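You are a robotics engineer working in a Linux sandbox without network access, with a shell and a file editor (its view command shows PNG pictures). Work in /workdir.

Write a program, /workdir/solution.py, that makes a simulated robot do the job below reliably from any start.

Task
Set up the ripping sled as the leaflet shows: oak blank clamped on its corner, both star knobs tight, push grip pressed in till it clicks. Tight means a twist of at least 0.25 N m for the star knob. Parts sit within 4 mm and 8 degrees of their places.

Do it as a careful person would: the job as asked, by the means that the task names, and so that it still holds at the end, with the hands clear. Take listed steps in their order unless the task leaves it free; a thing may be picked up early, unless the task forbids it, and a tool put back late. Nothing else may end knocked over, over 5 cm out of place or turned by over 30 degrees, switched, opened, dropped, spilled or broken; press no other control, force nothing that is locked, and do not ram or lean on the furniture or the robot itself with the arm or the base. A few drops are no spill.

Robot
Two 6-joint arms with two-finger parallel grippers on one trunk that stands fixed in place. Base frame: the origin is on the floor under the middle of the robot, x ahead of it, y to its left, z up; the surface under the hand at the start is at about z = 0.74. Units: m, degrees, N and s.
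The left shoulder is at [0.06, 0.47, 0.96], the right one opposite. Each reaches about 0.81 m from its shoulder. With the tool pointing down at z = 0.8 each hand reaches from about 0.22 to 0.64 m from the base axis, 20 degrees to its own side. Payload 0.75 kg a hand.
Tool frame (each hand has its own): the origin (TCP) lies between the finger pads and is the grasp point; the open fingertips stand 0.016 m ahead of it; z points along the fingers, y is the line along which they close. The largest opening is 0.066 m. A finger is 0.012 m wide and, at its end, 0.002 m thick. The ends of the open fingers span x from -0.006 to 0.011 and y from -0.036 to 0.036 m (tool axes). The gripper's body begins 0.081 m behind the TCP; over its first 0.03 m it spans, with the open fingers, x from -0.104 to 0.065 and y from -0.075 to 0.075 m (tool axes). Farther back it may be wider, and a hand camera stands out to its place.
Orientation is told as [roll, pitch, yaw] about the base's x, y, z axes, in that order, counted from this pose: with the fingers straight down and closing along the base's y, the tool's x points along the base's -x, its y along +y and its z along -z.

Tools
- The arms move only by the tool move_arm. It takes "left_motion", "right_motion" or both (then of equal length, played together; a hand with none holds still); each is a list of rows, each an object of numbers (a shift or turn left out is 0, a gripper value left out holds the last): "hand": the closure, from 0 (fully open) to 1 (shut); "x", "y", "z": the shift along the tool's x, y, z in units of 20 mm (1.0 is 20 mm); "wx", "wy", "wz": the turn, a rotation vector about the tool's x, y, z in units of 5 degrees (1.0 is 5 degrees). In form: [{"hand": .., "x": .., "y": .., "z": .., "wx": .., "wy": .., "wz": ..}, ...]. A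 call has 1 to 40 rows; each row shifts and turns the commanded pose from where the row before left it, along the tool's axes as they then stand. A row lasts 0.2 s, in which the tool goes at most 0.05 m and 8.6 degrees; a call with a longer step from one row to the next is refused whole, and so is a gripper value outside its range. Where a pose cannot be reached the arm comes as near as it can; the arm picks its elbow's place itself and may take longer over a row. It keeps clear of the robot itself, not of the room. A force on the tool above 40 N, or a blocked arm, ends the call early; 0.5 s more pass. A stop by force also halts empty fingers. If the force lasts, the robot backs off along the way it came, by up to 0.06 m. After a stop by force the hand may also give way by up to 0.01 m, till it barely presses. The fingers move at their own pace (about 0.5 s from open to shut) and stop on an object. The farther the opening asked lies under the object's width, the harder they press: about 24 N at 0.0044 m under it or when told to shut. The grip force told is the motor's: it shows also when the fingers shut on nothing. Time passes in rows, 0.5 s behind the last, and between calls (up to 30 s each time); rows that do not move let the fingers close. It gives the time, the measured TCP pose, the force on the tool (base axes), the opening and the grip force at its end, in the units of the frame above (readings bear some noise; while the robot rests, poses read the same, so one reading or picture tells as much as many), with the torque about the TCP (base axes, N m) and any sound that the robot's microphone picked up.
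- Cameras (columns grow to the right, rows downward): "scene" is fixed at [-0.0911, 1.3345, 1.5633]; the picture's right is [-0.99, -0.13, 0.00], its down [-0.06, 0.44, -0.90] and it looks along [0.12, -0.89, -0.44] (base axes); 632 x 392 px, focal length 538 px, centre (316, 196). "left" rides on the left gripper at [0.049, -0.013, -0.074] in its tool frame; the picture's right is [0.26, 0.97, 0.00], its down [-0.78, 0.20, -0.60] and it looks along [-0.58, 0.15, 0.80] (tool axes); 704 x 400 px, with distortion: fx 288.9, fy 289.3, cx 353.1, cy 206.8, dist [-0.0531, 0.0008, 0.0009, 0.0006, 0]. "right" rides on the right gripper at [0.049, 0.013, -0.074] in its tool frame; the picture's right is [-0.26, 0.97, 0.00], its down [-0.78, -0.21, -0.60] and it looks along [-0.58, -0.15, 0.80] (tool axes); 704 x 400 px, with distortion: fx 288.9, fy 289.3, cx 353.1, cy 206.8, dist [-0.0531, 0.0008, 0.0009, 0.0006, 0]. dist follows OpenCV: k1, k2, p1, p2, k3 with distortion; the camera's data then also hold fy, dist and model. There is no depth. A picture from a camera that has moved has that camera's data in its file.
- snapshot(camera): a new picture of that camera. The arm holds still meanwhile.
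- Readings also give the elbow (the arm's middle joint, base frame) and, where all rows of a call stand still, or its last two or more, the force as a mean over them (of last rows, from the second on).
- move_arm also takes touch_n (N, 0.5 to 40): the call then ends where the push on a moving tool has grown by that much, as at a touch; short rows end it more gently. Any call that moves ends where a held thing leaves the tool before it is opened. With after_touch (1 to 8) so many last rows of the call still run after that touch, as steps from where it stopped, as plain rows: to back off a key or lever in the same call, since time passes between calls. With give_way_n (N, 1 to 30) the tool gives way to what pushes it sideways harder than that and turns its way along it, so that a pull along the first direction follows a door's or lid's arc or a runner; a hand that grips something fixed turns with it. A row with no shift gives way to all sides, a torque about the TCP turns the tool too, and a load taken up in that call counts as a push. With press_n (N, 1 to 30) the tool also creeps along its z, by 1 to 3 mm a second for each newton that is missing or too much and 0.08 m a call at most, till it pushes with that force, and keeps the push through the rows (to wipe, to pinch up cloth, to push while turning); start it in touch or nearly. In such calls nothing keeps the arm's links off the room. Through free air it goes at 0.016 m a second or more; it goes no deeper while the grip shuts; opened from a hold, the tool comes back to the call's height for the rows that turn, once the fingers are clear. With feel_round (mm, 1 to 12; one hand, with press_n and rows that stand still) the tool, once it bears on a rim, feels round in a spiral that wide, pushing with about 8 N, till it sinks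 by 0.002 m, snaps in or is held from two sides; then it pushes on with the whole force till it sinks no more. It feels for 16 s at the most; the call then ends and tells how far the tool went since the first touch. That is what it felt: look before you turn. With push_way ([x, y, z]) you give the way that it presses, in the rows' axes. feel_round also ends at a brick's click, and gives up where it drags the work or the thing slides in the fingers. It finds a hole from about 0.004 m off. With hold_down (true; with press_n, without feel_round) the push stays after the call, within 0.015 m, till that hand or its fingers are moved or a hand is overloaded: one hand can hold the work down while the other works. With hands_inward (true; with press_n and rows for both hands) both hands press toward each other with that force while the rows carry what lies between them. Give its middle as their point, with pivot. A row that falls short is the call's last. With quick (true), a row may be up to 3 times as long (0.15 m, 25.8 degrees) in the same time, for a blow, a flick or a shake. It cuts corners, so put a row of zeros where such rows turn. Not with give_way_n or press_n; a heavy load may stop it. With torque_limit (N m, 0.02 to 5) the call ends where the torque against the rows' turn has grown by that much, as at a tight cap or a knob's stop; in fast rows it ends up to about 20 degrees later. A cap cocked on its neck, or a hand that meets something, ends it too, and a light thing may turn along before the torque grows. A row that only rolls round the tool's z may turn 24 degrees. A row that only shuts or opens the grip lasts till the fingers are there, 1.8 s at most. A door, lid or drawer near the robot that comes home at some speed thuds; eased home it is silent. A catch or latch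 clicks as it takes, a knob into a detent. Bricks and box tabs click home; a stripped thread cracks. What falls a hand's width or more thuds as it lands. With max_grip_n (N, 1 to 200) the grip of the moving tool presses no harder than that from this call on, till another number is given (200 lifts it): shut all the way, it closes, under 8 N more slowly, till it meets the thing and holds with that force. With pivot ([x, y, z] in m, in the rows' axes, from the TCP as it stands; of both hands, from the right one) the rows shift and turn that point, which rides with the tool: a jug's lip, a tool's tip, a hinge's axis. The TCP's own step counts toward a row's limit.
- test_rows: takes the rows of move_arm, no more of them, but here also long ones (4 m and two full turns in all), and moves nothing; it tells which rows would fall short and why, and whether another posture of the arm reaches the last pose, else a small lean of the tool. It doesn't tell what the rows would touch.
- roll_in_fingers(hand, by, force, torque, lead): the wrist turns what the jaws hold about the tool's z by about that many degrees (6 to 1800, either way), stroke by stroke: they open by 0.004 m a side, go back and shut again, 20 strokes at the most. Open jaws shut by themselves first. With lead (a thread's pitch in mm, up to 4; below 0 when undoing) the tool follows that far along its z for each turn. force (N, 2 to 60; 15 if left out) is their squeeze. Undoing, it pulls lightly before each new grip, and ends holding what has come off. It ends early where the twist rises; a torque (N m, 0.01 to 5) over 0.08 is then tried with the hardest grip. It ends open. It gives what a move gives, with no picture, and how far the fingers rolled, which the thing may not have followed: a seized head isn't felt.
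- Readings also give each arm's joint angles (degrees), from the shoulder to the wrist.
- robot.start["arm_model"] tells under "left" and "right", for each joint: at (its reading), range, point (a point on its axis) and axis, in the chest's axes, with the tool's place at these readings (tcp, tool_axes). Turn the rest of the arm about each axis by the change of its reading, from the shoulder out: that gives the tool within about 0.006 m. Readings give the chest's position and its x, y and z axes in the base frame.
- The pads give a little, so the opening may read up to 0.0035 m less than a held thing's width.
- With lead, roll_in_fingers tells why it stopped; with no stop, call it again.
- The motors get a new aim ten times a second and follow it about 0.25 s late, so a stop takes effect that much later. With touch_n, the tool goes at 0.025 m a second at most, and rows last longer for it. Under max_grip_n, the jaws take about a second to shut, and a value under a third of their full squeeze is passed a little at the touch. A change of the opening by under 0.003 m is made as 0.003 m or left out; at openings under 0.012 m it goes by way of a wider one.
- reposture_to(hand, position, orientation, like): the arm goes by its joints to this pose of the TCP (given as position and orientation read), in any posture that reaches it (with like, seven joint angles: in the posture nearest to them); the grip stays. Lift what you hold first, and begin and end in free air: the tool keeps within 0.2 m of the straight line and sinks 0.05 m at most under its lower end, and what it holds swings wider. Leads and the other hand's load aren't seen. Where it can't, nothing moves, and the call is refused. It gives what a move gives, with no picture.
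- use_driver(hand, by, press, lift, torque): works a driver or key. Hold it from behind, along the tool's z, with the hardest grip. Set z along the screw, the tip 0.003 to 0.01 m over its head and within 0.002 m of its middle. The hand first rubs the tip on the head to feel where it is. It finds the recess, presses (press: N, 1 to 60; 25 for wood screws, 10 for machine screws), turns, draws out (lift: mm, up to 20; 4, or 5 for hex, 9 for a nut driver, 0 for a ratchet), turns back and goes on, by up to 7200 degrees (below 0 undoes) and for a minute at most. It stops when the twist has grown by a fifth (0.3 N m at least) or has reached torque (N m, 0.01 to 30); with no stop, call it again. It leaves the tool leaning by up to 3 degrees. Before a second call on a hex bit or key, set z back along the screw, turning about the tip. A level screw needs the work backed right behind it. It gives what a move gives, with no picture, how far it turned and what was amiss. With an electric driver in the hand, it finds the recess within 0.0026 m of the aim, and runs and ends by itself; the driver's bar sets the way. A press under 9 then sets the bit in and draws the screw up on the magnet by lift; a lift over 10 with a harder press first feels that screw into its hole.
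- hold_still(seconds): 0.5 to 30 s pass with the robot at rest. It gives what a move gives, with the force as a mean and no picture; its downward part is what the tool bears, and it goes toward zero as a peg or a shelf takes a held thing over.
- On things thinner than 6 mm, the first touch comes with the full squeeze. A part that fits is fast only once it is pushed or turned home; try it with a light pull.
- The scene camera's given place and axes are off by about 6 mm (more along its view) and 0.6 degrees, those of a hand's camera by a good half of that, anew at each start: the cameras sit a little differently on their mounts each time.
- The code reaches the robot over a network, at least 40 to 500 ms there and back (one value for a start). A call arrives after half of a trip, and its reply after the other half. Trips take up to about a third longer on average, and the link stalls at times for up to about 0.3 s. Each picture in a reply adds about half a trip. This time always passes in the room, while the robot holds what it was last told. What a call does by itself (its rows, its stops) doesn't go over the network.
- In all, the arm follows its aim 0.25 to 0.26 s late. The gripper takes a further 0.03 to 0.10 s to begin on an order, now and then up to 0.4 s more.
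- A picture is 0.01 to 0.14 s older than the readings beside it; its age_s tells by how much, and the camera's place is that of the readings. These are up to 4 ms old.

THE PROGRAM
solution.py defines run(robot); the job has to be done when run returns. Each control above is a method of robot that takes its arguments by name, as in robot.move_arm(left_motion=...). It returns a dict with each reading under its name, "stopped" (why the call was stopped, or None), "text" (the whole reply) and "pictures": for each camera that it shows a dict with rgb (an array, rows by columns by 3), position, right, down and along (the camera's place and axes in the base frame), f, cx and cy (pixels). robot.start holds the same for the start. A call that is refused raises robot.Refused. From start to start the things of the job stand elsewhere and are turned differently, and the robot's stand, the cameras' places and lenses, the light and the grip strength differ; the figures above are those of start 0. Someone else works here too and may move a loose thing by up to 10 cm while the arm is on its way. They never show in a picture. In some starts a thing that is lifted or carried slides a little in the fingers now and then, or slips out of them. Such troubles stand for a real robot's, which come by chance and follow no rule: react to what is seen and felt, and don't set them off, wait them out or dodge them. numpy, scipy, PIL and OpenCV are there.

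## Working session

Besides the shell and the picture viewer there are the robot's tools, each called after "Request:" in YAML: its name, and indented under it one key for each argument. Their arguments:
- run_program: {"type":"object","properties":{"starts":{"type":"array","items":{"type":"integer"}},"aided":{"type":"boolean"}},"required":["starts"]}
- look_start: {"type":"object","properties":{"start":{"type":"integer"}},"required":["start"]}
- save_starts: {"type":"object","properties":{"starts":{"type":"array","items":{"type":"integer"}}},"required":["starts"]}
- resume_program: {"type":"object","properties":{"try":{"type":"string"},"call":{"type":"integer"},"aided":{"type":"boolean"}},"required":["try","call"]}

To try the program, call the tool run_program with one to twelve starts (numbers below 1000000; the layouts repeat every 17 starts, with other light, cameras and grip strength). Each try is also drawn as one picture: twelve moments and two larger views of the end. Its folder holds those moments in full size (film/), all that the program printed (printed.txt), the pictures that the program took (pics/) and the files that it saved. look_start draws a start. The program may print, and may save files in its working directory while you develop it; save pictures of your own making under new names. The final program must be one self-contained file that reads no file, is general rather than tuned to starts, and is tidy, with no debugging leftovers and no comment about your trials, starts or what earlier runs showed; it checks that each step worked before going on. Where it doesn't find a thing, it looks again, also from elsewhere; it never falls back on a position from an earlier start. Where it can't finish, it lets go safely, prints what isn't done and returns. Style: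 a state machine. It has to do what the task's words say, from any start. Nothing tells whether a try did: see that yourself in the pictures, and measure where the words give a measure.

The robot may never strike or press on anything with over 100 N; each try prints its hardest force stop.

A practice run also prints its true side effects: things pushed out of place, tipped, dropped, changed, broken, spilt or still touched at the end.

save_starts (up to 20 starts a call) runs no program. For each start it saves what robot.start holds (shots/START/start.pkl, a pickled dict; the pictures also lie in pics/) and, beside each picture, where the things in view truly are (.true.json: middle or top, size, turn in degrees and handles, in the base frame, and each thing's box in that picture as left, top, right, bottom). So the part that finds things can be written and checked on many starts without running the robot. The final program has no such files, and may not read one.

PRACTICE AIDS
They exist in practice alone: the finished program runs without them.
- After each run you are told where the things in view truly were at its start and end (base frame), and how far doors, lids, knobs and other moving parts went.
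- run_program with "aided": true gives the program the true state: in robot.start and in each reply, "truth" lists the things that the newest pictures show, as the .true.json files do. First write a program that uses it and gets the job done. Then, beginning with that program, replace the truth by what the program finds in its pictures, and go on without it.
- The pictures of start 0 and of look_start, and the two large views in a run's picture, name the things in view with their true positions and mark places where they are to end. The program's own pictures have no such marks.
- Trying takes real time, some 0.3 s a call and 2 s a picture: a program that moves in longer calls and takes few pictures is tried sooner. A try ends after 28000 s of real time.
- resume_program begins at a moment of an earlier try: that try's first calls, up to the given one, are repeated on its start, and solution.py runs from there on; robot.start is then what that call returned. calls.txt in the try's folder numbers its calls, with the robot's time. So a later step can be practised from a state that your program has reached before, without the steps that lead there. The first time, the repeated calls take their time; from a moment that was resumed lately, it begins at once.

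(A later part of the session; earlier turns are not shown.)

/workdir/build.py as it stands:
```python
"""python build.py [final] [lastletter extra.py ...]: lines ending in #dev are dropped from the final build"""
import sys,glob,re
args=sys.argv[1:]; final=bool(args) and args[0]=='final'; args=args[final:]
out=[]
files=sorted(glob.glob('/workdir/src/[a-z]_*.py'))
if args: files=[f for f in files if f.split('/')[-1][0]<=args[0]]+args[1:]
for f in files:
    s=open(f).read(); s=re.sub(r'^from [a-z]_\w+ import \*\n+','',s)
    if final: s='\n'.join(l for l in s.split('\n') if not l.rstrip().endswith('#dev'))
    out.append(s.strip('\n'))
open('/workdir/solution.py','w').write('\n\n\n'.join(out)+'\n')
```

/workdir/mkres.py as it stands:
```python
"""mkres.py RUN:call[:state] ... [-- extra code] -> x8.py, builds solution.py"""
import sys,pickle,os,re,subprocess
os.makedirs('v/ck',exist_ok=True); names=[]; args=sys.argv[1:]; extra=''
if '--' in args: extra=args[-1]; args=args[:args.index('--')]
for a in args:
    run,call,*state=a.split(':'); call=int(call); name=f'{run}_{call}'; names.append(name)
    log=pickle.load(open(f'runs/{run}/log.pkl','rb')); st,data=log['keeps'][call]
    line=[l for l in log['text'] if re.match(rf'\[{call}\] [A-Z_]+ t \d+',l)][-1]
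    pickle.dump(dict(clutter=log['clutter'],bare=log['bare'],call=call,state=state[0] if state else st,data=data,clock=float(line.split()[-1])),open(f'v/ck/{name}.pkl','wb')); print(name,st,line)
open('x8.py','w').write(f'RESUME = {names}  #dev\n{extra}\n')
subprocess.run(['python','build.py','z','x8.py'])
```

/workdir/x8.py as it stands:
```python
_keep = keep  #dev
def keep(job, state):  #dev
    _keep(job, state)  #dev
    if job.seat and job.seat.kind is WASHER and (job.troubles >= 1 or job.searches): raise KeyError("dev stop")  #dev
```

```bash
cd /workdir && ./py mkres.py 050_start192:508 050_start190:629 047_start184:567 -- "$(cat extra_w.txt)" && python -c "import solution"
```

```text
050_start192_508 fetch [508] FETCH t 966
050_start190_629 fetch [629] FETCH t 1034
047_start184_567 fetch [567] FETCH t 987
```

Request:
resume_program:
  try: "050_start192"
  call: 508

```text
start 192: the program ran to its end; ended at 2332 s after 531 calls; force stops 0; side effects: none; picture: runs/051_start192/film.png
truly, at the start (base frame, m): vee block middle [0.42, 0.288, 0.755], turned -92.0 degrees; end stop middle [0.63, 0.143, 0.766], turned 128.0 degrees; heel post middle [0.643, -0.132, 0.777], turned -36.0 degrees; clamp bar middle [0.535, 0.123, 0.748], turned 67.0 degrees; washer middle [0.322, -0.36, 0.753], turned -90.0 degrees; vee block middle [0.319, 0.221, 0.755], turned -49.0 degrees; end stop middle [0.414, 0.217, 0.766], turned -13.0 degrees; heel post middle [0.394, -0.277, 0.777], turned 38.0 degrees; clamp bar middle [0.632, 0.224, 0.748], turned -93.0 degrees; washer middle [0.37, -0.358, 0.753], turned -94.0 degrees; short oak blank middle [0.318, -0.071, 0.755], turned -96.0 degrees; star knob middle [0.322, -0.29, 0.751],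 turned 118.0 degrees; star knob middle [0.573, -0.28, 0.751], turned 8.0 degrees; push grip middle [0.631, 0.004, 0.755], turned 16.0 degrees; ripping sled middle [0.492, -0.075, 0.79], turned -90.0 degrees; rubber ring middle [0.538, 0.332, 0.744], turned -90.0 degrees
truly, at the end (base frame, m): vee block middle [0.458, -0.15, 0.768], turned -90.0 degrees; end stop middle [0.459, -0.208, 0.773], turned 90.0 degrees; clamp bar middle [0.496, -0.15, 0.818], turned -90.0 degrees; washer middle [0.501, -0.15, 0.827], turned 127.0 degrees; heel post middle [0.535, -0.15, 0.785], turned 97.0 degrees; clamp bar middle [0.496, -0.009, 0.818], turned -90.0 degrees; short oak blank middle [0.459, -0.079, 0.79], turned -90.0 degrees; star knob middle [0.322, -0.29, 0.751], turned 118.0 degrees; star knob middle [0.573, -0.28, 0.751], turned 8.0 degrees; push grip middle [0.529, -0.08, 0.787], turned 141.0 degrees; ash shaft middle [0.805, 0.468, 0.826], turned -90.0 degrees; walnut screw knob middle [0.735, 0.468, 0.754], turned -73.0 degrees; walnut shaft middle [0.805, 0.4, 0.826], turned -90.0 degrees; padauk screw knob middle [0.735, 0.4, 0.754], turned -56.0 degrees; padauk socket knob middle [0.665, 0.468, 0.757], turned -68.0 degrees; ash socket knob middle [0.665, 0.4, 0.757], turned -90.0 degrees
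[561]    NOT IN [5.3 0.5 8.3] [-4.8 -9.9  0.5] enough 6.50
[604] TROUBLE the washer isn't where it was 
[701] TROUBLE the washer isn't where it was 
[731] TROUBLE the washer isn't where it was 
[748] TROUBLE the washer isn't where it was 
[859] TROUBLE the washer isn't to be found 
[882] TROUBLE the washer isn't where it was 
[913] TROUBLE the washer isn't where it was 
[1023] TROUBLE the washer isn't to be found 
[1039] END cpu 317 t 2332[1039] CRASH Traceback (most recent call last):
  File "solution.py", line 2968, in debug
    job.run(state)  #dev
    ~~~~~~~^^^^^^^
  File "solution.py", line 2683, in run
    keep(self, state)  #dev
    ~~~~^^^^^^^^^^^^^
  File "solution.py", line 2992, in keep
    if all(seat.done for seat in job.steps[-2]) or LOG["count"] > LOG.setdefault("c0", LOG["count"]) + 520: raise KeyError("dev stop")  #dev
                                                                                                            ^^^^^^^^^^^^^^^^^^^^^^^^^^
KeyError: 'dev stop'
```

Request:
resume_program:
  try: "047_start184"
  call: 567

```text
start 184: the program ran to its end; ended at 2097 s after 529 calls; force stops 0; side effects: sl bar0 is still touched; picture: runs/052_start184/film.png
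truly, at the start (base frame, m): vee block middle [0.328, 0.41, 0.755], turned 152.0 degrees; end stop middle [0.393, 0.001, 0.766], turned 3.0 degrees; heel post middle [0.285, 0.012, 0.777], turned -85.0 degrees; clamp bar middle [0.628, 0.088, 0.748], turned 2.0 degrees; washer middle [0.322, -0.26, 0.753], turned -90.0 degrees; vee block middle [0.487, 0.302, 0.755], turned 115.0 degrees; end stop middle [0.406, 0.301, 0.766], turned -177.0 degrees; heel post middle [0.448, -0.186, 0.777], turned -110.0 degrees; clamp bar middle [0.716, 0.315, 0.748], turned 141.0 degrees; washer middle [0.366, -0.262, 0.753], turned -89.0 degrees; short oak blank middle [0.341, -0.026, 0.755], turned -94.0 degrees; star knob middle [0.559, -0.186, 0.751], turned -74.0 degrees; star knob middle [0.665, -0.277, 0.751], turned 133.0 degrees; push grip middle [0.619, -0.162, 0.755], turned 157.0 degrees; ripping sled middle [0.492, 0.025, 0.79], turned -90.0 degrees; rubber ring middle [0.538, 0.432, 0.744], turned -90.0 degrees
truly, at the end (base frame, m): vee block middle [0.456, 0.095, 0.768], turned -90.0 degrees; end stop middle [0.456, -0.104, 0.773], turned 90.0 degrees; heel post middle [0.532, 0.095, 0.785], turned 125.0 degrees; clamp bar middle [0.553, 0.301, 0.787], turned -45.0 degrees; vee block middle [0.456, -0.045, 0.768], turned -90.0 degrees; end stop middle [0.455, 0.154, 0.773], turned -90.0 degrees; heel post middle [0.532, -0.045, 0.785], turned 40.0 degrees; clamp bar middle [0.493, -0.046, 0.818], turned 90.0 degrees; washer middle [0.496, 0.11, 0.762], turned -147.0 degrees; short oak blank middle [0.456, 0.026, 0.79], turned 90.0 degrees; star knob middle [0.559, -0.186, 0.751], turned -74.0 degrees; star knob middle [0.665, -0.277, 0.751], turned 133.0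 degrees; push grip middle [0.526, 0.025, 0.787], turned -145.0 degrees; rubber ring middle [0.538, 0.432, 0.744], turned -90.0 degrees; rubber ring middle [0.602, 0.432, 0.744], turned -90.0 degrees; walnut socket knob middle [0.665, 0.432, 0.757], turned -79.0 degrees
[608]    NOT IN [3.7 0.1 9.9] [-3.1 -4.5  0.2] enough 6.50
[655] TROUBLE the washer isn't where it was 
[672] TROUBLE the washer isn't where it was 
[889] TROUBLE stopped in row 4 (right hand): the held thing left the tool; the commanded pose is now the measured one 
[1096] END cpu 272 t 2097[1096] CRASH Traceback (most recent call last):
  File "solution.py", line 2968, in debug
    job.run(state)  #dev
    ~~~~~~~^^^^^^^
  File "solution.py", line 2683, in run
    keep(self, state)  #dev
    ~~~~^^^^^^^^^^^^^
  File "solution.py", line 2992, in keep
    if all(seat.done for seat in job.steps[-2]) or LOG["count"] > LOG.setdefault("c0", LOG["count"]) + 520: raise KeyError("dev stop")  #dev
                                                                                                            ^^^^^^^^^^^^^^^^^^^^^^^^^^
KeyError: 'dev stop'
```

```bash
cd /workdir; grep -vE "settled|lower|      |roamed|  sled " runs/052_start184/log.txt | cut -c1-175 | head -230
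```

```text
[567] RESUMED 567 987.00 986.90
[567] FETCH t 0
[570]    askew 0.77 0.78 [ 0.2 -0.  -0.6 -0.7  1.4  0. ]
[570]    locate washer 0.77 0.66 104 [ 0.1  0.1 -0.1  0.   0.  -0. ]
[573]    askew 0.71 0.72 [ 0.1 -0.2 -0.3 -0.9  2.   0. ]
[573]    locate washer 0.71 0.64 208 [ 0.1 -0.1 -0.2  0.   0.   0. ]
[576]    grip 22.70 of 24.00 tool moved [-0.4 -0.6  0.3 -0.1 -0.1 -0. ]
[577] CARRY t 1007
[579]    behold washer 0.90 75 [-0.1  0.2 -0.4  0.7 -1.9  0.2] [0.9, 0.91, 0.9, 0.85]
[579] INSERT t 1014
[581]    behold washer 0.89 75 [-0.  -0.   0.1  0.5  0.2  0.1] [0.89, 0.89, 0.86, 0.65]
[591]    entered [0.5 0.5 0.2]
[593]    REDIP
[596]    entered [ 0.6 -0.3 -1.1]
[598]    REDIP
[605]    entered [ 0.3  0.1 -0.9]
[608]    behold washer 0.91 74 [ 0.2  0.1 -1.   0.3 -5.9  0.1] [0.91, 0.94, 0.91, 0.89]
[608]    NOT IN [3.7 0.1 9.9] [-3.1 -4.5  0.2] enough 6.50
[610] CARRY t 1055
[610]    rise 1 [ 6.1 15.1 24.1 30.1 41.5 41.5 41.5]
[613]    behold washer 0.91 74 [-0.1 -0.   0.2  0.1 -0.9  0. ] [0.91, 0.91, 0.89, 0.86]
[613] PLAN washer [498.3 -46.1 890.1] right tilt 19 > 20 pad [-0.1 -0.1 -0.4] cost 1.62 to [496.5 -45.5 827.1]
[613] CARRY t 1058
[615]    behold washer 0.90 74 [ 0.  -0.   0.   0.1 -0.2  0. ] [0.9, 0.9, 0.86, 0.86]
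[615] INSERT t 1060
[617]    behold washer 0.89 74 [-0.1 -0.   0.2  0.  -0.9  0. ] [0.89, 0.89, 0.86, 0.89]
[621]    entered [1.4 2.  1.6]
[627]    behold washer 0.94 74 [-0.   0.  -0.   0.2  0.1  0.1] [0.94, 0.94, 0.92, 0.92]
[627]    IN [-0.3  0.2  6.2] [ 0.2  0.2 -0.1] enough 8.00
[630] CHECK t 1082
[633]    SEATED? washer 0.95 94 [ 0.5  0.2 -0.   0.   0.  -0. ] free 0.95 [ 0.5  0.1 -0.5 -0.1  0.4  0. ]
[633] TICK t 1084
[633] DONE washer
[633] CHOOSE t 1084
[633] PLAN washer [ 363.1 -262.   754.8] right tilt 41 > 42 pad [-1.9  1.1  3. ] cost 6.11 to [497.7  93.8 827.2]
[633] FETCH t 1084
[636]    askew 0.66 0.67 [ 0.3 -0.3 -0.7  1.6 -0.5 -0. ]
[636]    locate washer 0.66 0.57 104 [ 0.2 -0.2 -0.1  0.   0.  -0. ]
[639]    askew 0.69 0.69 [-0.   0.1 -0.1  1.4  0.  -0. ]
[639]    locate washer 0.69 0.64 208 [-0.   0.1 -0.1  0.   0.  -0. ]
[641]    grip 22.10 of 24.00 tool moved [-0.3 -0.2  0.8 -0.1  0.4  0.1]
[642] CARRY t 1106
[644]    behold washer 0.88 74 [-1.1  0.3  0.9  0.2 -5.4  0. ] [0.88, 0.83, 0.86, 0.73]
[644] INSERT t 1115
[645] DEV DROP
[648] CHECK t 1122
[655]    SEATED? washer 0.30 278 [ 0.7 -1.4 -0.7 -0.  -0.   0. ] free 0.27 [-3.8  5.2 -1.8 -1.3  0.7 -0. ]
[655] TROUBLE the washer isn't where it was 
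[655] RECOVER t 1138
[657] WRITE_OFF t 1140
[657] CHOOSE t 1140
[657] SEEK t 1140
[672]    examined 0.51495105 0.65 [561.9 142.7 748. ] lying 1 up [-0.6  0.6 -0.6]
[672]    askew 0.00 0.71 [ 0.3 -0.4  0.  -0.1  0.   0. ]
[672]    locate washer 0.71 0.52 178 [ 0.3 -0.4  0.  -0.1  0.   0. ]
[672] CHOOSE t 1175
[672] TROUBLE the washer isn't where it was 
[672] RECOVER t 1175
[674] WRITE_OFF t 1200
[674] CHOOSE t 1200
[674] SEEK t 1200
[681]    suspect 0.629212 [495.  109.9 763.7] lying 0
[688]    examined 0.4332131 0.56 [504.2  97.2 844. ] lying 1 up [ 0.2  0.7 -0.6]
[695]    examined 0.7807528 0.83 [487.5  68.7 781.6] lying 1 up [ 0.3 -0.5 -0.8]
[695]    askew 0.00 0.98 [-0. -0.  0. -0. -0.  0.]
[695]    locate washer 0.98 0.83 84 [-0. -0.  0. -0. -0.  0.]
[695] CHOOSE t 1252
[695] PLAN washer [497.  -46.5 829.1] right tilt 12 ~ 12 pad [-0.8 -0.8  6.5] cost 26.26 to [300.  -75.  740.2]
[695] FETCH t 1252
[699]    askew 0.00 0.95 [ 0.9 -0.5  1.4  0.1 -0.1  0. ]
[699]    locate washer 0.95 0.82 93 [ 0.9 -0.5  1.4  0.1 -0.1  0. ]
[702]    askew 0.00 0.74 [-0.  -0.2 -2.6  0.6 -0.5  0. ]
[702]    locate washer 0.74 0.66 181 [-0.  -0.2 -2.6  0.6 -0.5  0. ]
[709]    grip 21.40 of 24.00 tool moved [ 0.8  0.8  0.5  0.  -0.1 -0.4]
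[710] CARRY t 1310
[712]    behold washer 0.84 76 [ 0.8 -0.   0.2  0.3 -0.1  0.1] [0.84, 0.82, 0.79, 0.53]
[712] SET_DOWN t 1315
[717]    set down [-0.   0.8 -0.7 -0.  -0.2  0.1]
[720] CHOOSE t 1328
[720] PLAN clamp bar [493.8  94.5 818.8] left tilt 0 ~ 0 pad [0.  0.  8.5] cost 3.70 to [450.  329.  740.2]
[720] FETCH t 1328
[724]    askew 0.00 0.69 [-1.4 -0.3 -1.9 -0.2  0.8 -0.1]
[724]    locate clamp bar 0.69 0.63 227 [-1.4 -0.3 -1.9 -0.2  0.8 -0.1]
[727]    askew 0.00 0.73 [-0.1 -0.5 -0.1 -1.6  0.6 -0.1]
[727]    locate clamp bar 0.73 0.69 415 [-0.1 -0.5 -0.1 -1.6  0.6 -0.1]
[731]    grip 23.50 of 24.00 tool moved [ 1.3 -0.  -1.  -0.4  0.4  0.2]
[732] CARRY t 1371
[734]    behold clamp bar 0.68 221 [ 0.8  0.4 -1.1  3.5  0.9 -0.5] [0.68, 0.68, 0.57, 0.64]
[734] SET_DOWN t 1375
[739]    set down [-1.2  0.7 -1.2  0.4  0.2  0.1]
[742] CHOOSE t 1389
[742] rescue washer inf 6.66
[742] PLAN clamp bar [493.1 -46.6 818.8] right tilt 12 ~ 12 pad [0.  0.  8.5] cost 6.66 to [352.  -78.5 740.2]
[742] FETCH t 1389
[746]    askew 0.00 0.78 [-1.2  0.8 -2.6 -2.   0.6  1.2]
[746]    locate clamp bar 0.78 0.70 163 [-1.2  0.8 -2.6 -2.   0.6  1.2]
[749]    askew 0.00 0.71 [ 0.   0.3  0.5  2.5  0.5 -0. ]
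[749]    locate clamp bar 0.71 0.68 511 [ 0.   0.3  0.5  2.5  0.5 -0. ]
[754]    grip 23.30 of 24.00 tool moved [-0.6  0.6  0.2 -0.3 -0.2  0.2]
[755] CARRY t 1435
[757]    behold clamp bar 0.67 230 [ 0.  -0.6  0.1  2.1 -0.6 -0.2] [0.67, 0.67, 0.67, 0.67]
[757] SET_DOWN t 1438
[763]    set down [-0.2  1.7 -1.8  0.8 -0.  -0.1]
[766] CHOOSE t 1453
[766] rescue washer inf 6.46
[766] PLAN blank [455.3  23.7 790. ] left tilt 46 ~ 0 pad [0. 0. 0.] cost 6.46 to [325.  225.  755.2]
[766] FETCH t 1453
[772]    askew 0.00 0.68 [ 1.9  0.6  0.2  0.5  0.3 -0.2]
[772]    locate blank 0.68 0.61 456 [ 1.9  0.6  0.2  0.5  0.3 -0.2]
[775]    askew 0.00 0.63 [-1.1 -0.3  1.  -0.2 -3.7 -0.2]
[775]    locate blank 0.63 0.58 649 [-1.1 -0.3  1.  -0.2 -3.7 -0.2]
[778]    grip 29.40 of 30.00 tool moved [-0.8  0.8  1.  -0.  -0.3 -0.2]
[779] CARRY t 1500
[781]    behold blank 0.76 122 [ 1.1  0.1  0.2 -1.6 -0.2  0.5] [0.76, 0.81, 0.79, 0.79]
[781] SET_DOWN t 1503
[785]    set down [-1.3  0.4  3.7  0.3  0.6 -0.1]
[788] CHOOSE t 1515
[788] PLAN blank [326.3 224.6 755.2] left tilt 0 > 45 pad [0. 0. 0.] cost 2.16 to [455.7  24.2 790.1]
[788] FETCH t 1515
[793]    locate blank 0.72 0.63 305 [-0.1  1.2 -0.3 -0.  -0.   0.4]
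[796]    askew 0.63 0.66 [ 0.3 -0.1 -1.4 -0.5 -0.7 -0. ]
[796]    locate blank 0.63 0.59 519 [ 0.2 -0.  -0.5 -0.1 -0.3  0. ]
[799]    grip 29.40 of 30.00 tool moved [0.6 0.7 0.8 0.3 0.1 0.3]
[800] CARRY t 1542
[802]    behold blank 0.86 190 [-0.2  0.2  0.4  1.9 -0.3 -0.1] [0.86, 0.86, 0.78, 0.74]
[802] INSERT t 1549
[804]    behold blank 0.85 191 [-0.1  0.   0.1  0.  -0.  -0. ] [0.85, 0.84, 0.87, 0.75]
[807]    witness 0.81 85 [-0.7 -0.1 -0.2  1.1 -3.1 -0.1] z [-0.4 -0.1 -0.7]
[809]    behold blank 0.72 189 [-1.4  0.5 -1.4  1.5 -0.2 -0.5] [0.72, 0.72, 0.78, 0.76]
[812]    witness 0.72 129 [-0.7  1.5 -2.5  0.  -1.7 -0.3] z [ 1.2  1.5 -2.3]
[814]    behold blank 0.82 193 [-0.3  1.7 -2.1  3.3 -1.   0.1] [0.82, 0.83, 0.52, 0.73]
[817]    witness 0.74 130 [-1.  -0.  -1.6  1.1 -3.4 -0.2] z [ 0.3 -0.  -1.8]
[827]    entered [-0.   0.1 -0.9]
[833]    behold blank 0.65 191 [-0.9  1.3 -1.4  1.1 -1.  -0.6] [0.65, 0.63, 0.49, 0.65]
[836]    witness 0.73 130 [-2.   1.2 -1.5  0.7 -0.9 -0. ] z [-0.4  1.1 -2.4]
[836]    IN [-1.6  1.3 -0.2] [-0.4  0.8  0.4] enough 6.50
[843] CHECK t 1605
[848]    SEATED? blank 0.69 447 [-0.1  0.5 -0.2  0.1 -1.4  0.2] free 0.71 [-0.4  0.4 -0.6 -0.  -1.8  0.4]
[848] TICK t 1612
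[848] DONE blank
[848] CHOOSE t 1612
[848] PLAN clamp bar [449.3 323.8 748.1] left tilt 0 > 0 pad [0.  0.  8.5] cost 0.89 to [497.2  93.4 811.2]
[848] FETCH t 1612
[851]    locate clamp bar 0.82 0.73 158 [ 0.5  0.4 -0.5  0.  -0.  -0. ]
[854]    locate clamp bar 0.67 0.64 426 [-0.1  0.  -0.8 -0.1  0.1  0.1]
[857]    grip 23.30 of 24.00 tool moved [-0.2  0.6  0.1 -0.2 -0.3  0.1]
[858] CARRY t 1633
[860]    behold clamp bar 0.66 197 [-0.2  0.1  0.2  0.8 -0.5  0.7] [0.66, 0.66, 0.66, 0.67]
[860] INSERT t 1636
[862]    behold clamp bar 0.67 197 [ 0.  -0.   0.1  0.1  0.2 -0.1] [0.67, 0.67, 0.68, 0.51]
[866]    entered [ 0.5 -0.6 -1.6]
[872]    behold clamp bar 0.70 207 [-0.5  0.5  1.1 -3.4 -0.6  0.1] [0.7, 0.7, 0.7, 0.65]
[872]    IN [-0.8 -0.5 -2.4] [-3.1  0.9 -0.4] enough 6.50
[875] CHECK t 1659
[878]    SEATED? clamp bar 0.66 222 [ 0.2  0.2 -0.3 -0.2 -0.5 -0.3] free 0.69 [-0.3  0.1 -1.7 -0.3 -0.2 -0.3]
[878] TICK t 1662
[878] DONE clamp bar
[878] CHOOSE t 1662
[878] PLAN clamp bar [351.3 -74.  748.1] right tilt 12 > 12 pad [0.  0.  8.5] cost 1.63 to [495.9 -47.2 811.1]
[878] FETCH t 1662
[882]    locate clamp bar 0.78 0.71 174 [ 0.4 -0.5 -0.5 -0.  -0.  -0.7]
[885]    askew 0.66 0.77 [-0.5  0.7 -2.2  2.4  1.   0.2]
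[885]    locate clamp bar 0.77 0.70 464 [-0.5  0.7 -2.2  2.4  1.   0.2]
[887]    grip 23.50 of 24.00 tool moved [ 0.1  0.1 -0.1 -0.   0.1 -0.1]
[888] CARRY t 1688
[889] TROUBLE stopped in row 4 (right hand): the held thing left the tool; the commanded pose is now the measured one 
[889] RECOVER t 1690
[891] WRITE_OFF t 1692
[891] CHOOSE t 1692
[891] SEEK t 1692
[898]    suspect 0.75417006 [ 305.5 -101.9  749.5] lying 0
[905]    recheck washer 0.37 312
[905]    examined 0.7722694 0.74 [ 305.8 -101.9  748.4] lying 0 up [-0.  0.  1.]
[905]    locate clamp bar 0.72 0.70 834 [-0.  -0.1  0.1  0.4  0.1 -0.1]
[905] CHOOSE t 1728
[905] PLAN clamp bar [ 305.7 -102.   748.3] right tilt 12 > 12 pad [0.  0.  8.5] cost 1.61 to [495.9 -47.2 811.1]
[905] FETCH t 1728
[908]    locate clamp bar 0.78 0.70 248 [-0.3 -0.6  0.2  0.1  0.1  0.4]
[911]    askew 0.62 0.70 [-0.2  1.1  0.1  3.2  1.3  0.1]
[911]    locate clamp bar 0.62 0.59 533 [-0.1  0.3  0.5  0.1  0.3 -0. ]
[916]    grip 23.50 of 24.00 tool moved [ 0.2 -1.  -1.1  0.1  0.4  0.1]
[917] CARRY t 1751
[919]    behold clamp bar 0.79 231 [-0.7 -0.1  0.8  2.2 -1.6  0.1] [0.79, 0.79, 0.78, 0.7]
[919] INSERT t 1753
[921]    behold clamp bar 0.80 228 [-0.  -0.  -0.   0.1  0.2  0. ] [0.8, 0.8, 0.8, 0.77]
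[930]    entered [-0.8 -0.9 -2.5]
[935]    behold clamp bar 0.75 224 [ 0.1 -0.   0.1  0.1 -0.2  0. ] [0.75, 0.75, 0.75, 0.71]
[935]    IN [-0.4 -0.1 -1.1] [-0.3  0.2  0.4] enough 6.50
[938] CHECK t 1780
[941]    SEATED? clamp bar 0.64 219 [-0.1 -0.4 -0.3 -0.3 -0.3  0.2] free 0.76 [-0.7 -0.5 -2.7 -2.   0.8  0.5]
[941] TICK t 1782
[941] DONE clamp bar
[941] CHOOSE t 1782
[941] PLAN clamp bar [493.4  93.4 818.8] left tilt 1 ~ 0 pad [0.  0.  8.5] cost 3.69 to [450.  329.  740.2]
[941] FETCH t 1782
[945]    askew 0.00 0.68 [-1.5 -0.1 -2.2  1.1  1.1 -0.2]
[945]    locate clamp bar 0.68 0.60 155 [-1.5 -0.1 -2.2  1.1  1.1 -0.2]
[948]    askew 0.00 0.65 [ 0.8 -0.4  1.6 -1.7 -1.1  0.4]
[948]    locate clamp bar 0.65 0.62 408 [ 0.8 -0.4  1.6 -1.7 -1.1  0.4]
[953]    grip 23.30 of 24.00 tool moved [-0.1 -0.3  1.2  0.  -0.2  0.2]
[954] CARRY t 1829
[956]    behold clamp bar 0.68 219 [-1.1  0.3  0.7  2.5 -0.6 -0.1] [0.68, 0.68, 0.68, 0.66]
[956] SET_DOWN t 1833
[961]    set down [-0.1 -0.  -1.2 -0.1  0.1 -0.3]
[964] CHOOSE t 1846
[964] PLAN clamp bar [450.  324.9 748.1] left tilt 0 > 0 pad [0.  0.  8.5] cost 0.92 to [497.3  93.1 811.2]
[964] FETCH t 1846
[967]    locate clamp bar 0.82 0.75 239 [ 0.7 -0.4 -0.5 -0.1 -0.  -0.3]
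[970]    locate clamp bar 0.69 0.66 442 [-0.2 -0.1 -0.8 -0.3  0.1  0. ]
[973]    grip 23.30 of 24.00 tool moved [ 0.3  0.3  0.4 -0.5 -0.2 -0. ]
[974] CARRY t 1862
[976]    behold clamp bar 0.65 200 [-0.1  0.1  0.2  1.2 -0.4  0.7] [0.65, 0.65, 0.69, 0.67]
[976] INSERT t 1866
[978]    behold clamp bar 0.62 203 [-0.5  0.1  0.8 -0.2 -0.3 -0. ] [0.62, 0.62, 0.65, 0.65]
[988]    entered [ 0.8  0.5 -2.9]
[991]    felt: stopped in row 3 (left hand): it sank and bears again, or is held from two sides; the commanded pose is now th
[992]    felt [-1.   0.4 -3.4]
[993]    behold clamp bar 0.70 209 [-0.1  0.4  0.3 -3.4  0.   0.1] [0.7, 0.7, 0.67, 0.65]
[993]    IN [-0.7 -0.4 -2.5] [-2.6  1.  -0.3] enough 6.50
[996] CHECK t 1898
[999]    SEATED? clamp bar 0.54 159 [ 1.7 -0.2 -0.4  0.1 -0.8  0.3] free 0.67 [ 0.3 -0.7 -4.4 -0.1  0.1 -0.1]
[1003]    SEATED? clamp bar 0.57 644 [ 1.2 -1.2 -0.1 -0.4  1.   0.1] free 0.57 [ 1.5 -1.4 -0.4 -1.   1.6  0. ]
[1003] TICK t 1912
[1003] DONE clamp bar
[1003] CHOOSE t 1912
[1003] PLAN clamp bar [491.7  94.  819. ] left tilt 1 ~ 0 pad [0.  0.  8.5] cost 3.61 to [572.2 327.8 740.2]
[1003] FETCH t 1912
[1006]    askew 0.00 0.67 [ 0.7 -0.6 -1.4  0.3 -1.   0.1]
[1006]    locate clamp bar 0.67 0.61 222 [ 0.7 -0.6 -1.4  0.3 -1.   0.1]
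[1009]    askew 0.00 0.69 [ 0.1 -0.   0.4  0.8  0.4 -0.2]
```

```bash
cd /workdir && sed -n 428,500p src/j_rig.py
```

```text
        self.use(arm)
        return self.tour(arm, spot, [(0, 0, 0.15 + kind.radius, 0, 10, roll) for roll in (-75, 0, 75)])

    def examine(self, kind, spot, reach, least):
        """Looks from close by for a thing of this kind within so far of a spot, however it lies; tells if it is there."""
        sights = self.close_ups(kind, spot)
        self.recheck(spot, sights)
        match = pick_out(kind, spot, reach, sights, self.ground(), self.things)
        say("   examined", match.sureness, match.merit, apply(match.pose, kind.middle) / MM, "lying", kind.lying(match.pose), "up", match.pose[2, :3])  #dev
        if sights: shown("examine", (kind, match.pose))  #dev
        thing = Thing(kind, match.pose)
        if match.sureness < least + 0.08 * (self.clutter[Space.cells(thing.middle)] > 0.012):
            return False
        closer = self.refit(thing, sights)
        thing.place((closer if closer.merit > match.merit - 0.08 else match).pose)
        self.things.append(thing)
        self.clutter[footprints([thing], self.table, 0.015)] = 0
        return True

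    def fill_gaps(self, sights):
        """Has a closer look where the survey's pictures hint at the washers' rail or a part that is still lacking."""
        if self.lacking(WASHER):
            self.things = [thing for thing in self.things if thing.kind is not RAIL]
            places = self.suspects(RAIL, self.sled.pose[:3, 3], 1.2, sights)[:2]
            self.take_stock(sights + [sight for place in places for sight in self.close_ups(RAIL, place)])
        for kind in KINDS:
            places = self.suspects(kind, self.sled.pose[:3, 3], 1.2, sights) if kind.pinches and self.lacking(kind) else []
            for place in places[:3]:
                if self.lacking(kind):
                    self.examine(kind, place, 28 * MM, 0.5)

    def seek(self, kind, spot, rounds):
        """Looks for a missing thing round the spot where it was last, and then all over the table; less choosy each round."""
        sights, seen, least, sled = [], [], 0.46 - 0.025 * rounds, self.sled.pose[:3, 3]
        spot = np.r_[spot[:2], self.table]
        near, far = sorted(self.arms, key=lambda arm: norm(arm.shoulder - spot))
        for arms, point, views, reach in (([near], spot, NEAR_VIEWS, 0.15), ([far], spot, NEAR_VIEWS, 0.45),
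                                          ([near, far], sled, TABLE_VIEWS, 1.2)):
            for arm in arms:
                self.use(arm)
                sights += self.tour(arm, point, views, (0, 35, -35)[rounds % 3])
            places = [place for place in self.suspects(kind, spot, reach, sights)
                      if all(norm(place - other) > 0.025 for other in seen)][:4 if point is sled else 2]
            if any(self.examine(kind, place, 28 * MM, least) for place in places):
                return True
            if not seen and self.examine(kind, spot, 72 * MM, least):
                return True
            seen += places + [spot]
        return False
```

```bash
cd /workdir && sed -n 36,160p src/b_shape.py; grep -n "^def fallen" -A110 src/h_find.py
```

```text
class Shape:
    """A rigid thing as its creases, its turned surfaces and its convex solids with their cavities."""

    def __init__(self, spacing=1.5 * MM):
        self.spacing = spacing
        self.points = np.zeros((0, 3))
        self.tangents = np.zeros((0, 3))
        self.turned = np.zeros((0, 6))
        self.solids = []

    def add(self, points, tangents):
        self.points = np.vstack([self.points, points])
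        self.tangents = np.vstack([self.tangents, np.broadcast_to(tangents, points.shape)])

    def line(self, a, b):
        a, b = np.array(a, float), np.array(b, float)
        count = max(1, round(norm(b - a) / self.spacing) - 1)
        self.add(a + np.outer(np.arange(1, count + 1) / (count + 1), b - a), unit(b - a))

    def loop(self, outline, z):
        for a, b in zip(outline, np.roll(outline, -1, 0)):
            self.line([*a, z], [*b, z])

    def circle(self, radius, z, x=0.0, y=0.0):
        count = max(20, round(2 * math.pi * radius / self.spacing))
        ring = polygon(1, sides=count)
        self.add(np.c_[ring * radius + [x, y], np.full(count, z)], np.c_[-ring[:, 1], ring[:, 0], np.zeros(count)])

    def cage(self, outline, z0, z1):
        self.loop(outline, z0)
        self.loop(outline, z1)
        for corner in outline:
            self.line([*corner, z0], [*corner, z1])

    def solid(self, planes, cavities=()):
        self.solids.append((planes, list(cavities)))

    def lathe(self, profile, x=0.0, y=0.0):
        """A turned surface; the profile lists (radius, height) going upward."""
        profile = np.asarray(profile, float)
        for a, b in zip(profile, profile[1:]):
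            count = max(1, round(norm(b - a) / self.spacing))
            at = a + np.outer((np.arange(count) + 0.5) / count, b - a)
            along = unit(b - a)
            self.turned = np.vstack([self.turned, np.c_[at, np.tile([along[1], -along[0], x, y], (count, 1))]])

    def rod(self, radius, z0, z1, x=0.0, y=0.0, cavities=()):
        self.circle(radius, z0, x, y)
        self.circle(radius, z1, x, y)
        self.lathe([(radius, z0), (radius, z1)], x, y)
        self.solid(prism_planes(polygon(radius, x, y), z0, z1), cavities)

    def join(self, other, pose, every):
        """Takes in another shape with one in so many of its points; a turned one has to stand upright."""
        self.add(apply(pose, other.points[::every]), other.tangents[::every] @ pose[:3, :3].T)
        self.turned = np.vstack([self.turned, other.turned[::every] + [0, pose[2, 3], 0, 0, *pose[:2, 3]]])
        for planes, cavities in other.solids:
            self.solid(moved_planes(planes, pose), [moved_planes(cavity, pose) for cavity in cavities])

    def cloud(self, sides=8):
        """Points on all creases and turned surfaces."""
        r, z, _, _, x, y = self.turned[::2].T
        return np.vstack([self.points] + [np.c_[x + r * c, y + r * s, z] for c, s in polygon(1, sides=sides)])

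    def depth(self, points):
        """How deep each of the points lies within the shape; below zero outside it."""
        def within(planes):
            return (planes[:, 3] - points @ planes[:, :3].T).min(1)

        return np.max([np.min([within(planes)] + [-within(cavity) for cavity in cavities], 0)
                       for planes, cavities in self.solids], 0)

    def hides(self, points, eye):
        """Which of the points the shape hides from the eye."""
        hidden = np.zeros(len(points), bool)
        least = 0.7 * MM / np.linalg.norm(points - eye, axis=1)
        for planes, cavities in self.solids:
            t0, t1 = entry_exit(planes, points, eye)
            hit = np.flatnonzero((t1 - t0 > least) & ~hidden)
            for cavity in cavities:
                if len(hit):
                    c0, c1 = entry_exit(cavity, points[hit], eye)
                    open_span = np.maximum(np.minimum(c1, t1[hit]) - np.maximum(c0, t0[hit]), 0)
                    hit = hit[t1[hit] - t0[hit] - open_span > least[hit]]
            hidden[hit] = True
        return hidden

    def outlines(self, eye):
        """The points and tangents of all creases and contours that face the eye."""
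        r, z, nr, nz, x, y = self.turned.T
        reach = np.hypot(eye[0] - x, eye[1] - y)
        cosine = (nr * r - nz * (eye[2] - z)) / (nr * reach + 1e-12)
        ok = np.abs(cosine) < 0.98
        r, z, nr, nz, x, y = np.tile(self.turned[ok], (2, 1)).T
        half = np.arccos(cosine[ok])
        angle = np.arctan2(eye[1] - y, eye[0] - x) + np.r_[half, -half]
        c, s = np.cos(angle), np.sin(angle)
        contour = np.c_[x + r * c, y + r * s, z]
        points = np.vstack([self.points, contour])
        tangents = np.vstack([self.tangents, unit(np.cross(np.c_[nr * c, nr * s, nz], contour - eye))])
        seen = ~self.hides(points, eye)
        return points[seen], tangents[seen]
225:def fallen(kind, turns, spot, reach, sights, ground, propped):
226-    """The scores and the poses of the best guesses for a thing that lies on the ground within reach of a spot.
227-
228-    A propped thing has to lie where the ground is uneven.
229-    """
230-    steps, marks, poses = np.arange(-reach, reach + MM, 4 * MM), [0.0], [np.eye(4)]
231-    spots = np.array([(spot[0] + x, spot[1] + y, ground.table) for x in steps for y in steps])
232-    sights = nearest(sights, kind, np.r_[spot[:2], ground.table], 3)
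233-    tints = [cv2.blur(likeness(sight.view, kind.tint), (5, 5)) for sight in sights if any(kind.tint)]
234-    backs = [inv(sight.camera) for sight in sights]
235-    for turn in turns if sights else ():
236-        cloud = (kind.cloud[::len(kind.cloud) // 50] - kind.middle) @ turn.T
237-        under = ground.heights[Space.cells(spots[:, None] + cloud)]
238-        middles = spots + np.outer((under - cloud[:, 2]).max(1), UP)
239-        if propped:
240-            middles = middles[np.ptp(ground.heights[Space.cells(spots[:, None] + 1.25 * cloud)], axis=1) > 2 * MM]
241-        if tints:
242-            cells = [sight.view.cell(sight.view.pixels(apply(back, middles))) for sight, back in zip(sights, backs)]
243-            shares = [(tint[row, col] - 0.22) * shown for tint, (row, col, shown) in zip(tints, cells)]
244-            middles = middles[sum(shares) > 0]
245-        if len(middles):
246-            pose = frame(turn, middles.mean(0)) @ shift(*-kind.middle)
247-            motions = np.tile(np.eye(4), (len(middles), 1, 1))
248-            motions[:, :3, 3] = (middles - middles.mean(0)) @ turn
249-            scores = np.mean([scan(sight.view, kind.shape, back @ pose, motions, 5 if norm(apply(back, spot)) > 0.22 else 9, 60)
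250-                              for sight, back in zip(sights, backs)], 0)
251-            chosen = np.argsort(-scores)[:1 + 60 // len(turns)]
252-            marks, poses = marks + list(scores[chosen]), poses + list(pose @ motions[chosen])
253-    return np.array(marks), np.array(poses)
254-
255-
256-def misfit(kind, pose, ground, known):
257-    """How far a thing at this pose would sink into the table or a known thing, or float over them."""
258-    points = apply(pose, kind.cloud[::3])
259-    sunk = [np.sort(thing.kind.shape.depth(apply(inv(thing.pose), points)))[-4] for thing in known]
260-    heights = points[:, 2] - ground.table
261-    return max(sunk + [-heights.min(), (heights - ground.heights[Space.cells(points)]).min()])
262-
263-
264-def likeliest(kind, poses, lean, sights, ground, known):
265-    """The matches, surest first, that these guesses lead to; the thing may lean by so many degrees."""
266-    others, matches = bodies(known), []
267-    for pose in poses:
268-        near = nearest(sights, kind, apply(pose, kind.middle), 4)
269-        match = lay_over(kind, pose, resting(kind, pose, 4, 8, 3, lean), near, others, (6, 4, 2.5, 1.5, 1, 0.8))
270-        match.bonus = 0.1 * (tinted(kind, match.pose, near) - 0.5) - 30 * max(misfit(kind, match.pose, ground, known) - 3 * MM, 0)
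271-        on_edge = kind is WASHER and abs(match.pose[2, 2]) < math.cos(62 * DEG)
272-        if not on_edge and is_new(kind, match, sights, known):
273-            matches.append(match)
274-    return surest(matches)
275-
276-
277-def pick_out(kind, spot, reach, sights, ground, known):
278-    """The best match for a thing that lies within reach of a spot in any way at all."""
279-    matches, middle = [NO_MATCH], shift(*kind.middle)
280-    for turns, propped, count in ((lies(kind), False, 12), (tumbles(kind), True, 40)):
281-        if matches[0].sureness < 0.6:
282-            guesses = peaks(*fallen(kind, turns, spot, reach, sights, ground, propped), count, 8 * MM)
283-            matches = surest(matches + likeliest(kind, guesses, 10 if propped else 5, sights, ground, known))
284-    for steps in np.random.default_rng(0).normal(0, np.r_[mm(2.5, 2.5, 2.5), [6 * DEG] * 3], (3, 8, 6)):
285-        if 0.25 < matches[0].sureness < 0.6:
286-            guesses = [matches[0].pose @ middle @ nudge(step) @ inv(middle) for step in steps]
287-            matches = surest(matches + likeliest(kind, guesses, 10, sights, ground, known))
288-    return matches[0]
289-
290-
291-def silhouettes(sight, things):
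292-    """The pixels that these things cover, with a margin."""
293-    covered = np.zeros(sight.view.free.shape, np.uint8)
294-    for thing in things:
295-        seen = apply(inv(sight.camera) @ thing.pose, thing.kind.cloud[::3])
296-        seen = seen[seen[:, 2] > 0.5 * np.hypot(seen[:, 0], seen[:, 1])]
297-        if len(seen):
298-            cv2.fillConvexPoly(covered, cv2.convexHull(np.rint(sight.view.pixels(seen)).astype(np.int32)), 1)
299-    return cv2.dilate(covered, np.ones((11, 11))) > 0
300-
301-
302-def carve(sights, table, things):
303-    """How high things that aren't known reach over each cell, and which cells were seen to be bare table."""
304-    votes = []
305-    for sight in sights:
306-        view = sight.view
307-        edged = cv2.GaussianBlur(cv2.dilate(view.edges()[0], cv2.getStructuringElement(cv2.MORPH_CROSS, (3, 3))), (0, 0), 1)
308-        marked = (np.linalg.norm(view.colour()[..., :2], axis=2) > 0.1) | (edged > 0.63)
309-        telling = (cv2.erode(view.free, np.ones((5, 5))) > 0) & ~silhouettes(sight, things)
310-        votes.append(np.uint8(np.dstack([marked & telling, ~marked & telling])))
311-    heights, standing, bare = np.zeros(Space.X.shape, np.float32), True, None
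312-    for height in np.r_[2:40:6, 40:260:15] * MM:
313-        marks, clears = np.moveaxis(sum(from_above(sight, vote, table + height) for sight, vote in zip(sights, votes)), 2, 0)
314-        standing = standing & (marks >= 2) & (marks >= 3.0 * clears)
315-        heights[standing] = height * 1.25 + MM
316-        bare = (clears >= 2) & (clears >= 3.0 * marks) if bare is None else bare
317-    return cv2.dilate(cv2.erode(heights, np.ones((2, 2))), np.ones((3, 3))), bare
```

```bash
cd /workdir && grep -E "examined|suspect|TROUBLE|PLAN|SEATED|locate|DROP|IN \[" runs/051_start192/log.txt | cut -c1-175; cat t55.py | head -40
```

```text
[511]    locate washer 0.73 0.62 104 [ 1.1  0.2 -0.   0.   0.   0. ]
[514]    locate washer 0.71 0.65 208 [-0.2 -0.3  0.1 -0.   0.  -0. ]
[561]    NOT IN [5.3 0.5 8.3] [-4.8 -9.9  0.5] enough 6.50
[566] PLAN washer [ 500.  -153.3  895. ] right tilt 9 > 11 pad [ 0.1 -0.8  0. ] cost 1.24 to [ 499.  -151.3  828.8]
[576]    IN [ 0.6 -0.1  5.9] [ 0.2  0.5 -0.3] enough 7.51
[582]    SEATED? washer 0.95 94 [-0.   0.5 -0.   0.   0.  -0. ] free 0.96 [-0.   0.5 -0.2  0.8  0.6 -0. ]
[582] PLAN washer [ 364.  -361.1  755.4] right tilt 17 > 18 pad [0. 0. 1.] cost 1.35 to [500.6 -11.3 828.9]
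[585]    locate washer 0.94 0.82 104 [ 1.6  0.5  0.   0.  -0.  -0. ]
[588]    locate washer 0.77 0.69 208 [-0.3 -0.1  0.2  0.   0.  -0. ]
[594] DEV DROP
[604]    SEATED? washer 0.24 283 [ 0.7 -0.1 -0.   0.   0.   0. ] free 0.45 [-6.3 -0.5 -3.3 -2.1 -0.8 -0. ]
[604] TROUBLE the washer isn't where it was 
[621]    examined 0.45654136 0.56 [515.2 -31.6 824.4] lying 1 up [ 0.3 -0.6 -0.8]
[629]    suspect 0.63 [705.  385.2 739.5] lying 0
[629]    suspect 0.6249376 [703.  453.9 743.5] lying 0
[629]    suspect 0.60453814 [ 329.7 -266.8  764.2] lying 0
[629]    suspect 0.59569573 [613.8 338.8 742. ] lying 0
[629]    suspect 0.5398543 [ 506.2 -289.6  740.8] lying 0
[629]    suspect 0.5355702 [ 313.2 -288.2  767.2] lying 0
[629]    suspect 0.51998967 [543.4 411.2 740.5] lying 0
[629]    suspect 0.54766905 [541.1 339.  741.2] lying 0
[629]    suspect 0.40567517 [688.5 364.3 746.5] lying 0
[629]    suspect 0.39639455 [ 518.  -406.9  741.8] lying 0
[629]    suspect 0.37194476 [ 311.1 -330.9  744.4] lying 0
[629]    suspect 0.36494428 [ 509.  -369.6  761.1] lying 0
[637]    examined 0.20819676 0.29 [676.9 406.2 741.3] lying 0 up [-0.  0.  1.]
[644]    examined 0.27980497 0.36 [677.1 469.3 749.6] lying 1 up [0.3 0.3 0.9]
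[679]    suspect 0.5203804 [611.6 330.5 740.1] lying 0
[679]    suspect 0.5642047 [544.5 460.2 745.6] lying 0
[679]    suspect 0.4144788 [793.6 478.2 758.6] lying 1
[679]    suspect 0.51524043 [608.8 462.3 745.7] lying 0
[679]    suspect 0.50807315 [545.3 331.6 740.3] lying 0
[679]    suspect 0.4970798 [605.3 394.7 745.6] lying 0
[679]    suspect 0.3741102 [805.2 524.8 744.8] lying 0
[679]    suspect 0.49115124 [546.  401.9 740.4] lying 0
[679]    suspect 0.37 [812.8 549.3 741.9] lying 0
[679]    suspect 0.34 [685.4 406.9 746.6] lying 0
[679]    suspect 0.42950216 [690.  475.9 746.9] lying 0
[679]    suspect 0.36 [733.9 389.3 742.3] lying 1
[679]    suspect 0.3438295 [761.6 410.7 744.9] lying 1
[687]    examined 0.327144 0.37 [606.4 328.9 744.3] lying 0 up [-0.1  0.   1. ]
[694]    examined 0.30741337 0.38 [536.6 462.4 748.2] lying 1 up [ 0.5 -0.   0.9]
[701]    examined 0.52751917 0.68 [788.6 470.1 769.1] lying 1 up [-0.5  0.5 -0.7]
[701]    locate washer 0.75 0.58 174 [ 2.  -6.8  0.  -0.6 -0.8 -0. ]
[701] TROUBLE the washer isn't where it was 
[710]    suspect 0.35597768 [679.5 375.5 742.4] lying 0
[710]    suspect 0.39199823 [675.2 476.4 742.5] lying 0
[717]    examined 0.23238645 0.31 [677.7 388.5 742.7] lying 0 up [-0.   0.1  1. ]
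[724]    examined 0.34242824 0.41 [675.5 472.  746.5] lying 0 up [0.1 0.3 1. ]
[731]    examined 0.5849404 0.77 [786.9 468.9 770.9] lying 1 up [ 0.7 -0.2 -0.6]
[731]    locate washer 0.86 0.62 250 [ 5.  -4.5 -0.   0.   0.3 -0. ]
[731] TROUBLE the washer isn't where it was 
[748]    examined 0.5363053 0.68 [786.8 469.7 771.4] lying 1 up [-0.5  0.5 -0.8]
[748]    locate washer 0.75 0.54 182 [ 3.9 -3.7 -0.   0.1  0.  -0. ]
[748] TROUBLE the washer isn't where it was 
[758]    suspect 0.35117477 [676.1 372.2 740.4] lying 0
[758]    suspect 0.38921443 [675.1 475.4 743. ] lying 0
[765]    examined 0.22826569 0.31 [679.3 388.4 742.2] lying 0 up [0. 0. 1.]
[772]    examined 0.35759276 0.42 [668.9 470.2 746.3] lying 1 up [0.  0.5 0.9]
[779]    examined 0.40945888 0.60 [791.9 457.4 764.3] lying 1 up [ 0.9 -0.1  0.5]
[781]    suspect 0.40 [821.5 704.5 743.6] lying 1
[781]    suspect 0.35117477 [676.1 372.2 740.4] lying 0
[781]    suspect 0.36 [600.4 321.3 741.1] lying 0
[788]    examined 0.07671474 0.15 [852.7 725.2 741.8] lying 0 up [ 0. -0.  1.]
[795]    examined 0.3134996 0.39 [601.4 327.3 744.1] lying 1 up [0.3 0.2 0.9]
[830]    suspect 0.53493786 [605.7 397.  745.6] lying 0
[830]    suspect 0.52468175 [538.2 463.2 746. ] lying 0
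[830]    suspect 0.5302863 [545.5 332.1 740.1] lying 0
[830]    suspect 0.4995715 [542.9 398.6 742.7] lying 0
[830]    suspect 0.38667476 [455.9  43.2 801.4] lying 0
[830]    suspect 0.3476543 [ 454.3 -208.6  801.7] lying 0
[830]    suspect 0.43558472 [609.5 327.3 743.5] lying 0
[830]    suspect 0.41899103 [608.3 462.2 746. ] lying 0
[838]    examined 0.3464591 0.42 [606.3 397.  743.6] lying 0 up [-0.3 -0.1  0.9]
[845]    examined 0.3808482 0.42 [542.2 464.1 748.1] lying 0 up [-0.3 -0.1  1. ]
[852]    examined 0.32 0.40 [541.4 329.1 740.5] lying 0 up [-0.1 -0.2  1. ]
[859]    examined 0.32 0.40 [538.9 396.1 740.5] lying 0 up [ 0.2 -0.   1. ]
[859] TROUBLE the washer isn't to be found 
[868]    suspect 0.35051268 [675.8 376.3 743.6] lying 0
[875]    examined 0.24923748 0.32 [679.1 388.2 741.2] lying 0 up [0.  0.1 1. ]
[882]    examined 0.64026904 0.84 [790.7 418.1 748.5] lying 1 up [ 0.4  0.7 -0.6]
[882]    locate washer 0.91 0.69 234 [-13.6  -3.1  -0.   -0.2   0.3   0.1]
[882] TROUBLE the washer isn't where it was 
[892]    suspect 0.40850374 [674.5 304.7 745. ] lying 0
[892]    suspect 0.34146523 [672.5 451.1 743.5] lying 0
[899]    examined 0.23953204 0.33 [688.3 333.8 741.5] lying 0 up [-0.  0.  1.]
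[906]    examined 0.22 0.34 [675.2 475.8 739.5] lying 0 up [ 0.1 -0.2  1. ]
[913]    examined 0.46326607 0.64 [788.3 454.7 771. ] lying 1 up [ 0.8 -0.1  0.6]
[913]    locate washer 0.67 0.50 187 [-0.7 -0.5  0.  -0.1  0.1  0. ]
[913] TROUBLE the washer isn't where it was 
[922]    suspect 0.36428782 [676.1 376.6 741.9] lying 0
[922]    suspect 0.39114633 [670.9 315.9 745.5] lying 0
[929]    examined 0.25812563 0.33 [678.3 388.4 741.3] lying 0 up [0.  0.1 1. ]
[936]    examined 0.20919622 0.29 [682.8 317.7 746. ] lying 0 up [ 0.1 -0.   1. ]
[943]    examined 0.42914578 0.56 [791.6 471.  765.3] lying 1 up [ 0.7 -0.2 -0.7]
[945]    suspect 0.73319364 [778.7  18.4 744.4] lying 1
[945]    suspect 0.67 [828.4  19.3 741.7] lying 1
[945]    suspect 0.62 [559.   78.3 742.4] lying 0
[945]    suspect 0.56 [694.8  88.1 741.4] lying 1
[945]    suspect 0.36428782 [676.1 376.6 741.9] lying 0
[945]    suspect 0.36764506 [675.5 299.6 740.1] lying 0
[952]    examined 0.28 0.45 [786.9  -4.6 740.6] lying 0 up [-0.3  0.1  0.9]
[959]    examined 0.20533319 0.27 [812.3  -0.7 742.1] lying 0 up [-0.1  0.3  1. ]
[994]    suspect 0.41 [615.6 469.1 741.6] lying 0
[994]    suspect 0.53267276 [544.9 398.  742. ] lying 0
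[994]    suspect 0.48 [611.2 398.1 740.8] lying 0
[994]    suspect 0.5102793 [536.2 328.6 744.3] lying 0
[994]    suspect 0.39503148 [ 797.5 -104.6  744.1] lying 0
[994]    suspect 0.39324155 [ 576.4 -289.5  764. ] lying 0
[994]    suspect 0.47128364 [608.  325.  742.8] lying 0
[1002]    examined 0.36842912 0.42 [607.1 464.7 744.9] lying 1 up [-0.2 -0.3  0.9]
[1009]    examined 0.34 0.40 [542.3 397.5 742.8] lying 1 up [-0.3 -0.2  0.9]
[1016]    examined 0.33 0.39 [606.3 396.7 743.1] lying 1 up [-0.3 -0.1  0.9]
[1023]    examined 0.35696074 0.40 [541.3 327.5 747.4] lying 0 up [-0.3 -0.   1. ]
[1023] TROUBLE the washer isn't to be found 
[1032]    suspect 0.41712996 [814.1 460.2 764.4] lying 0
[1032]    suspect 0.3845068 [674.7 475.1 742.6] lying 0
[1032]    suspect 0.34688827 [680.1 306.6 744.2] lying 0
[1039]    examined 0.4255369 0.64 [787.  466.9 768.8] lying 1 up [ 0.3  0.6 -0.7]
[1039]    locate washer 0.67 0.44 185 [-0.2 -0.   0.   0.  -0.  -0. ]
from off import *
run=sys.argv[1]; a,b=map(int,sys.argv[2:4]); log=load_log(run)
for c in log['calls']:
    if a<=c['n']<=b:
        r=c['reply']; s=c['side']
        print(c['n'],c['tag'],s,'pos',(c['pose'][:3,3]/MM).round(),'tilt',tl(c['pose']),'q',(c['q']/DEG).round(),'slack',((c['aim']-c['q']+c['sag'])/DEG).round(1),'F',np.round(r[s+'_wrist_force'],0),(r.get('stopped') or '')[:60],r.get('heard') or '')
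```

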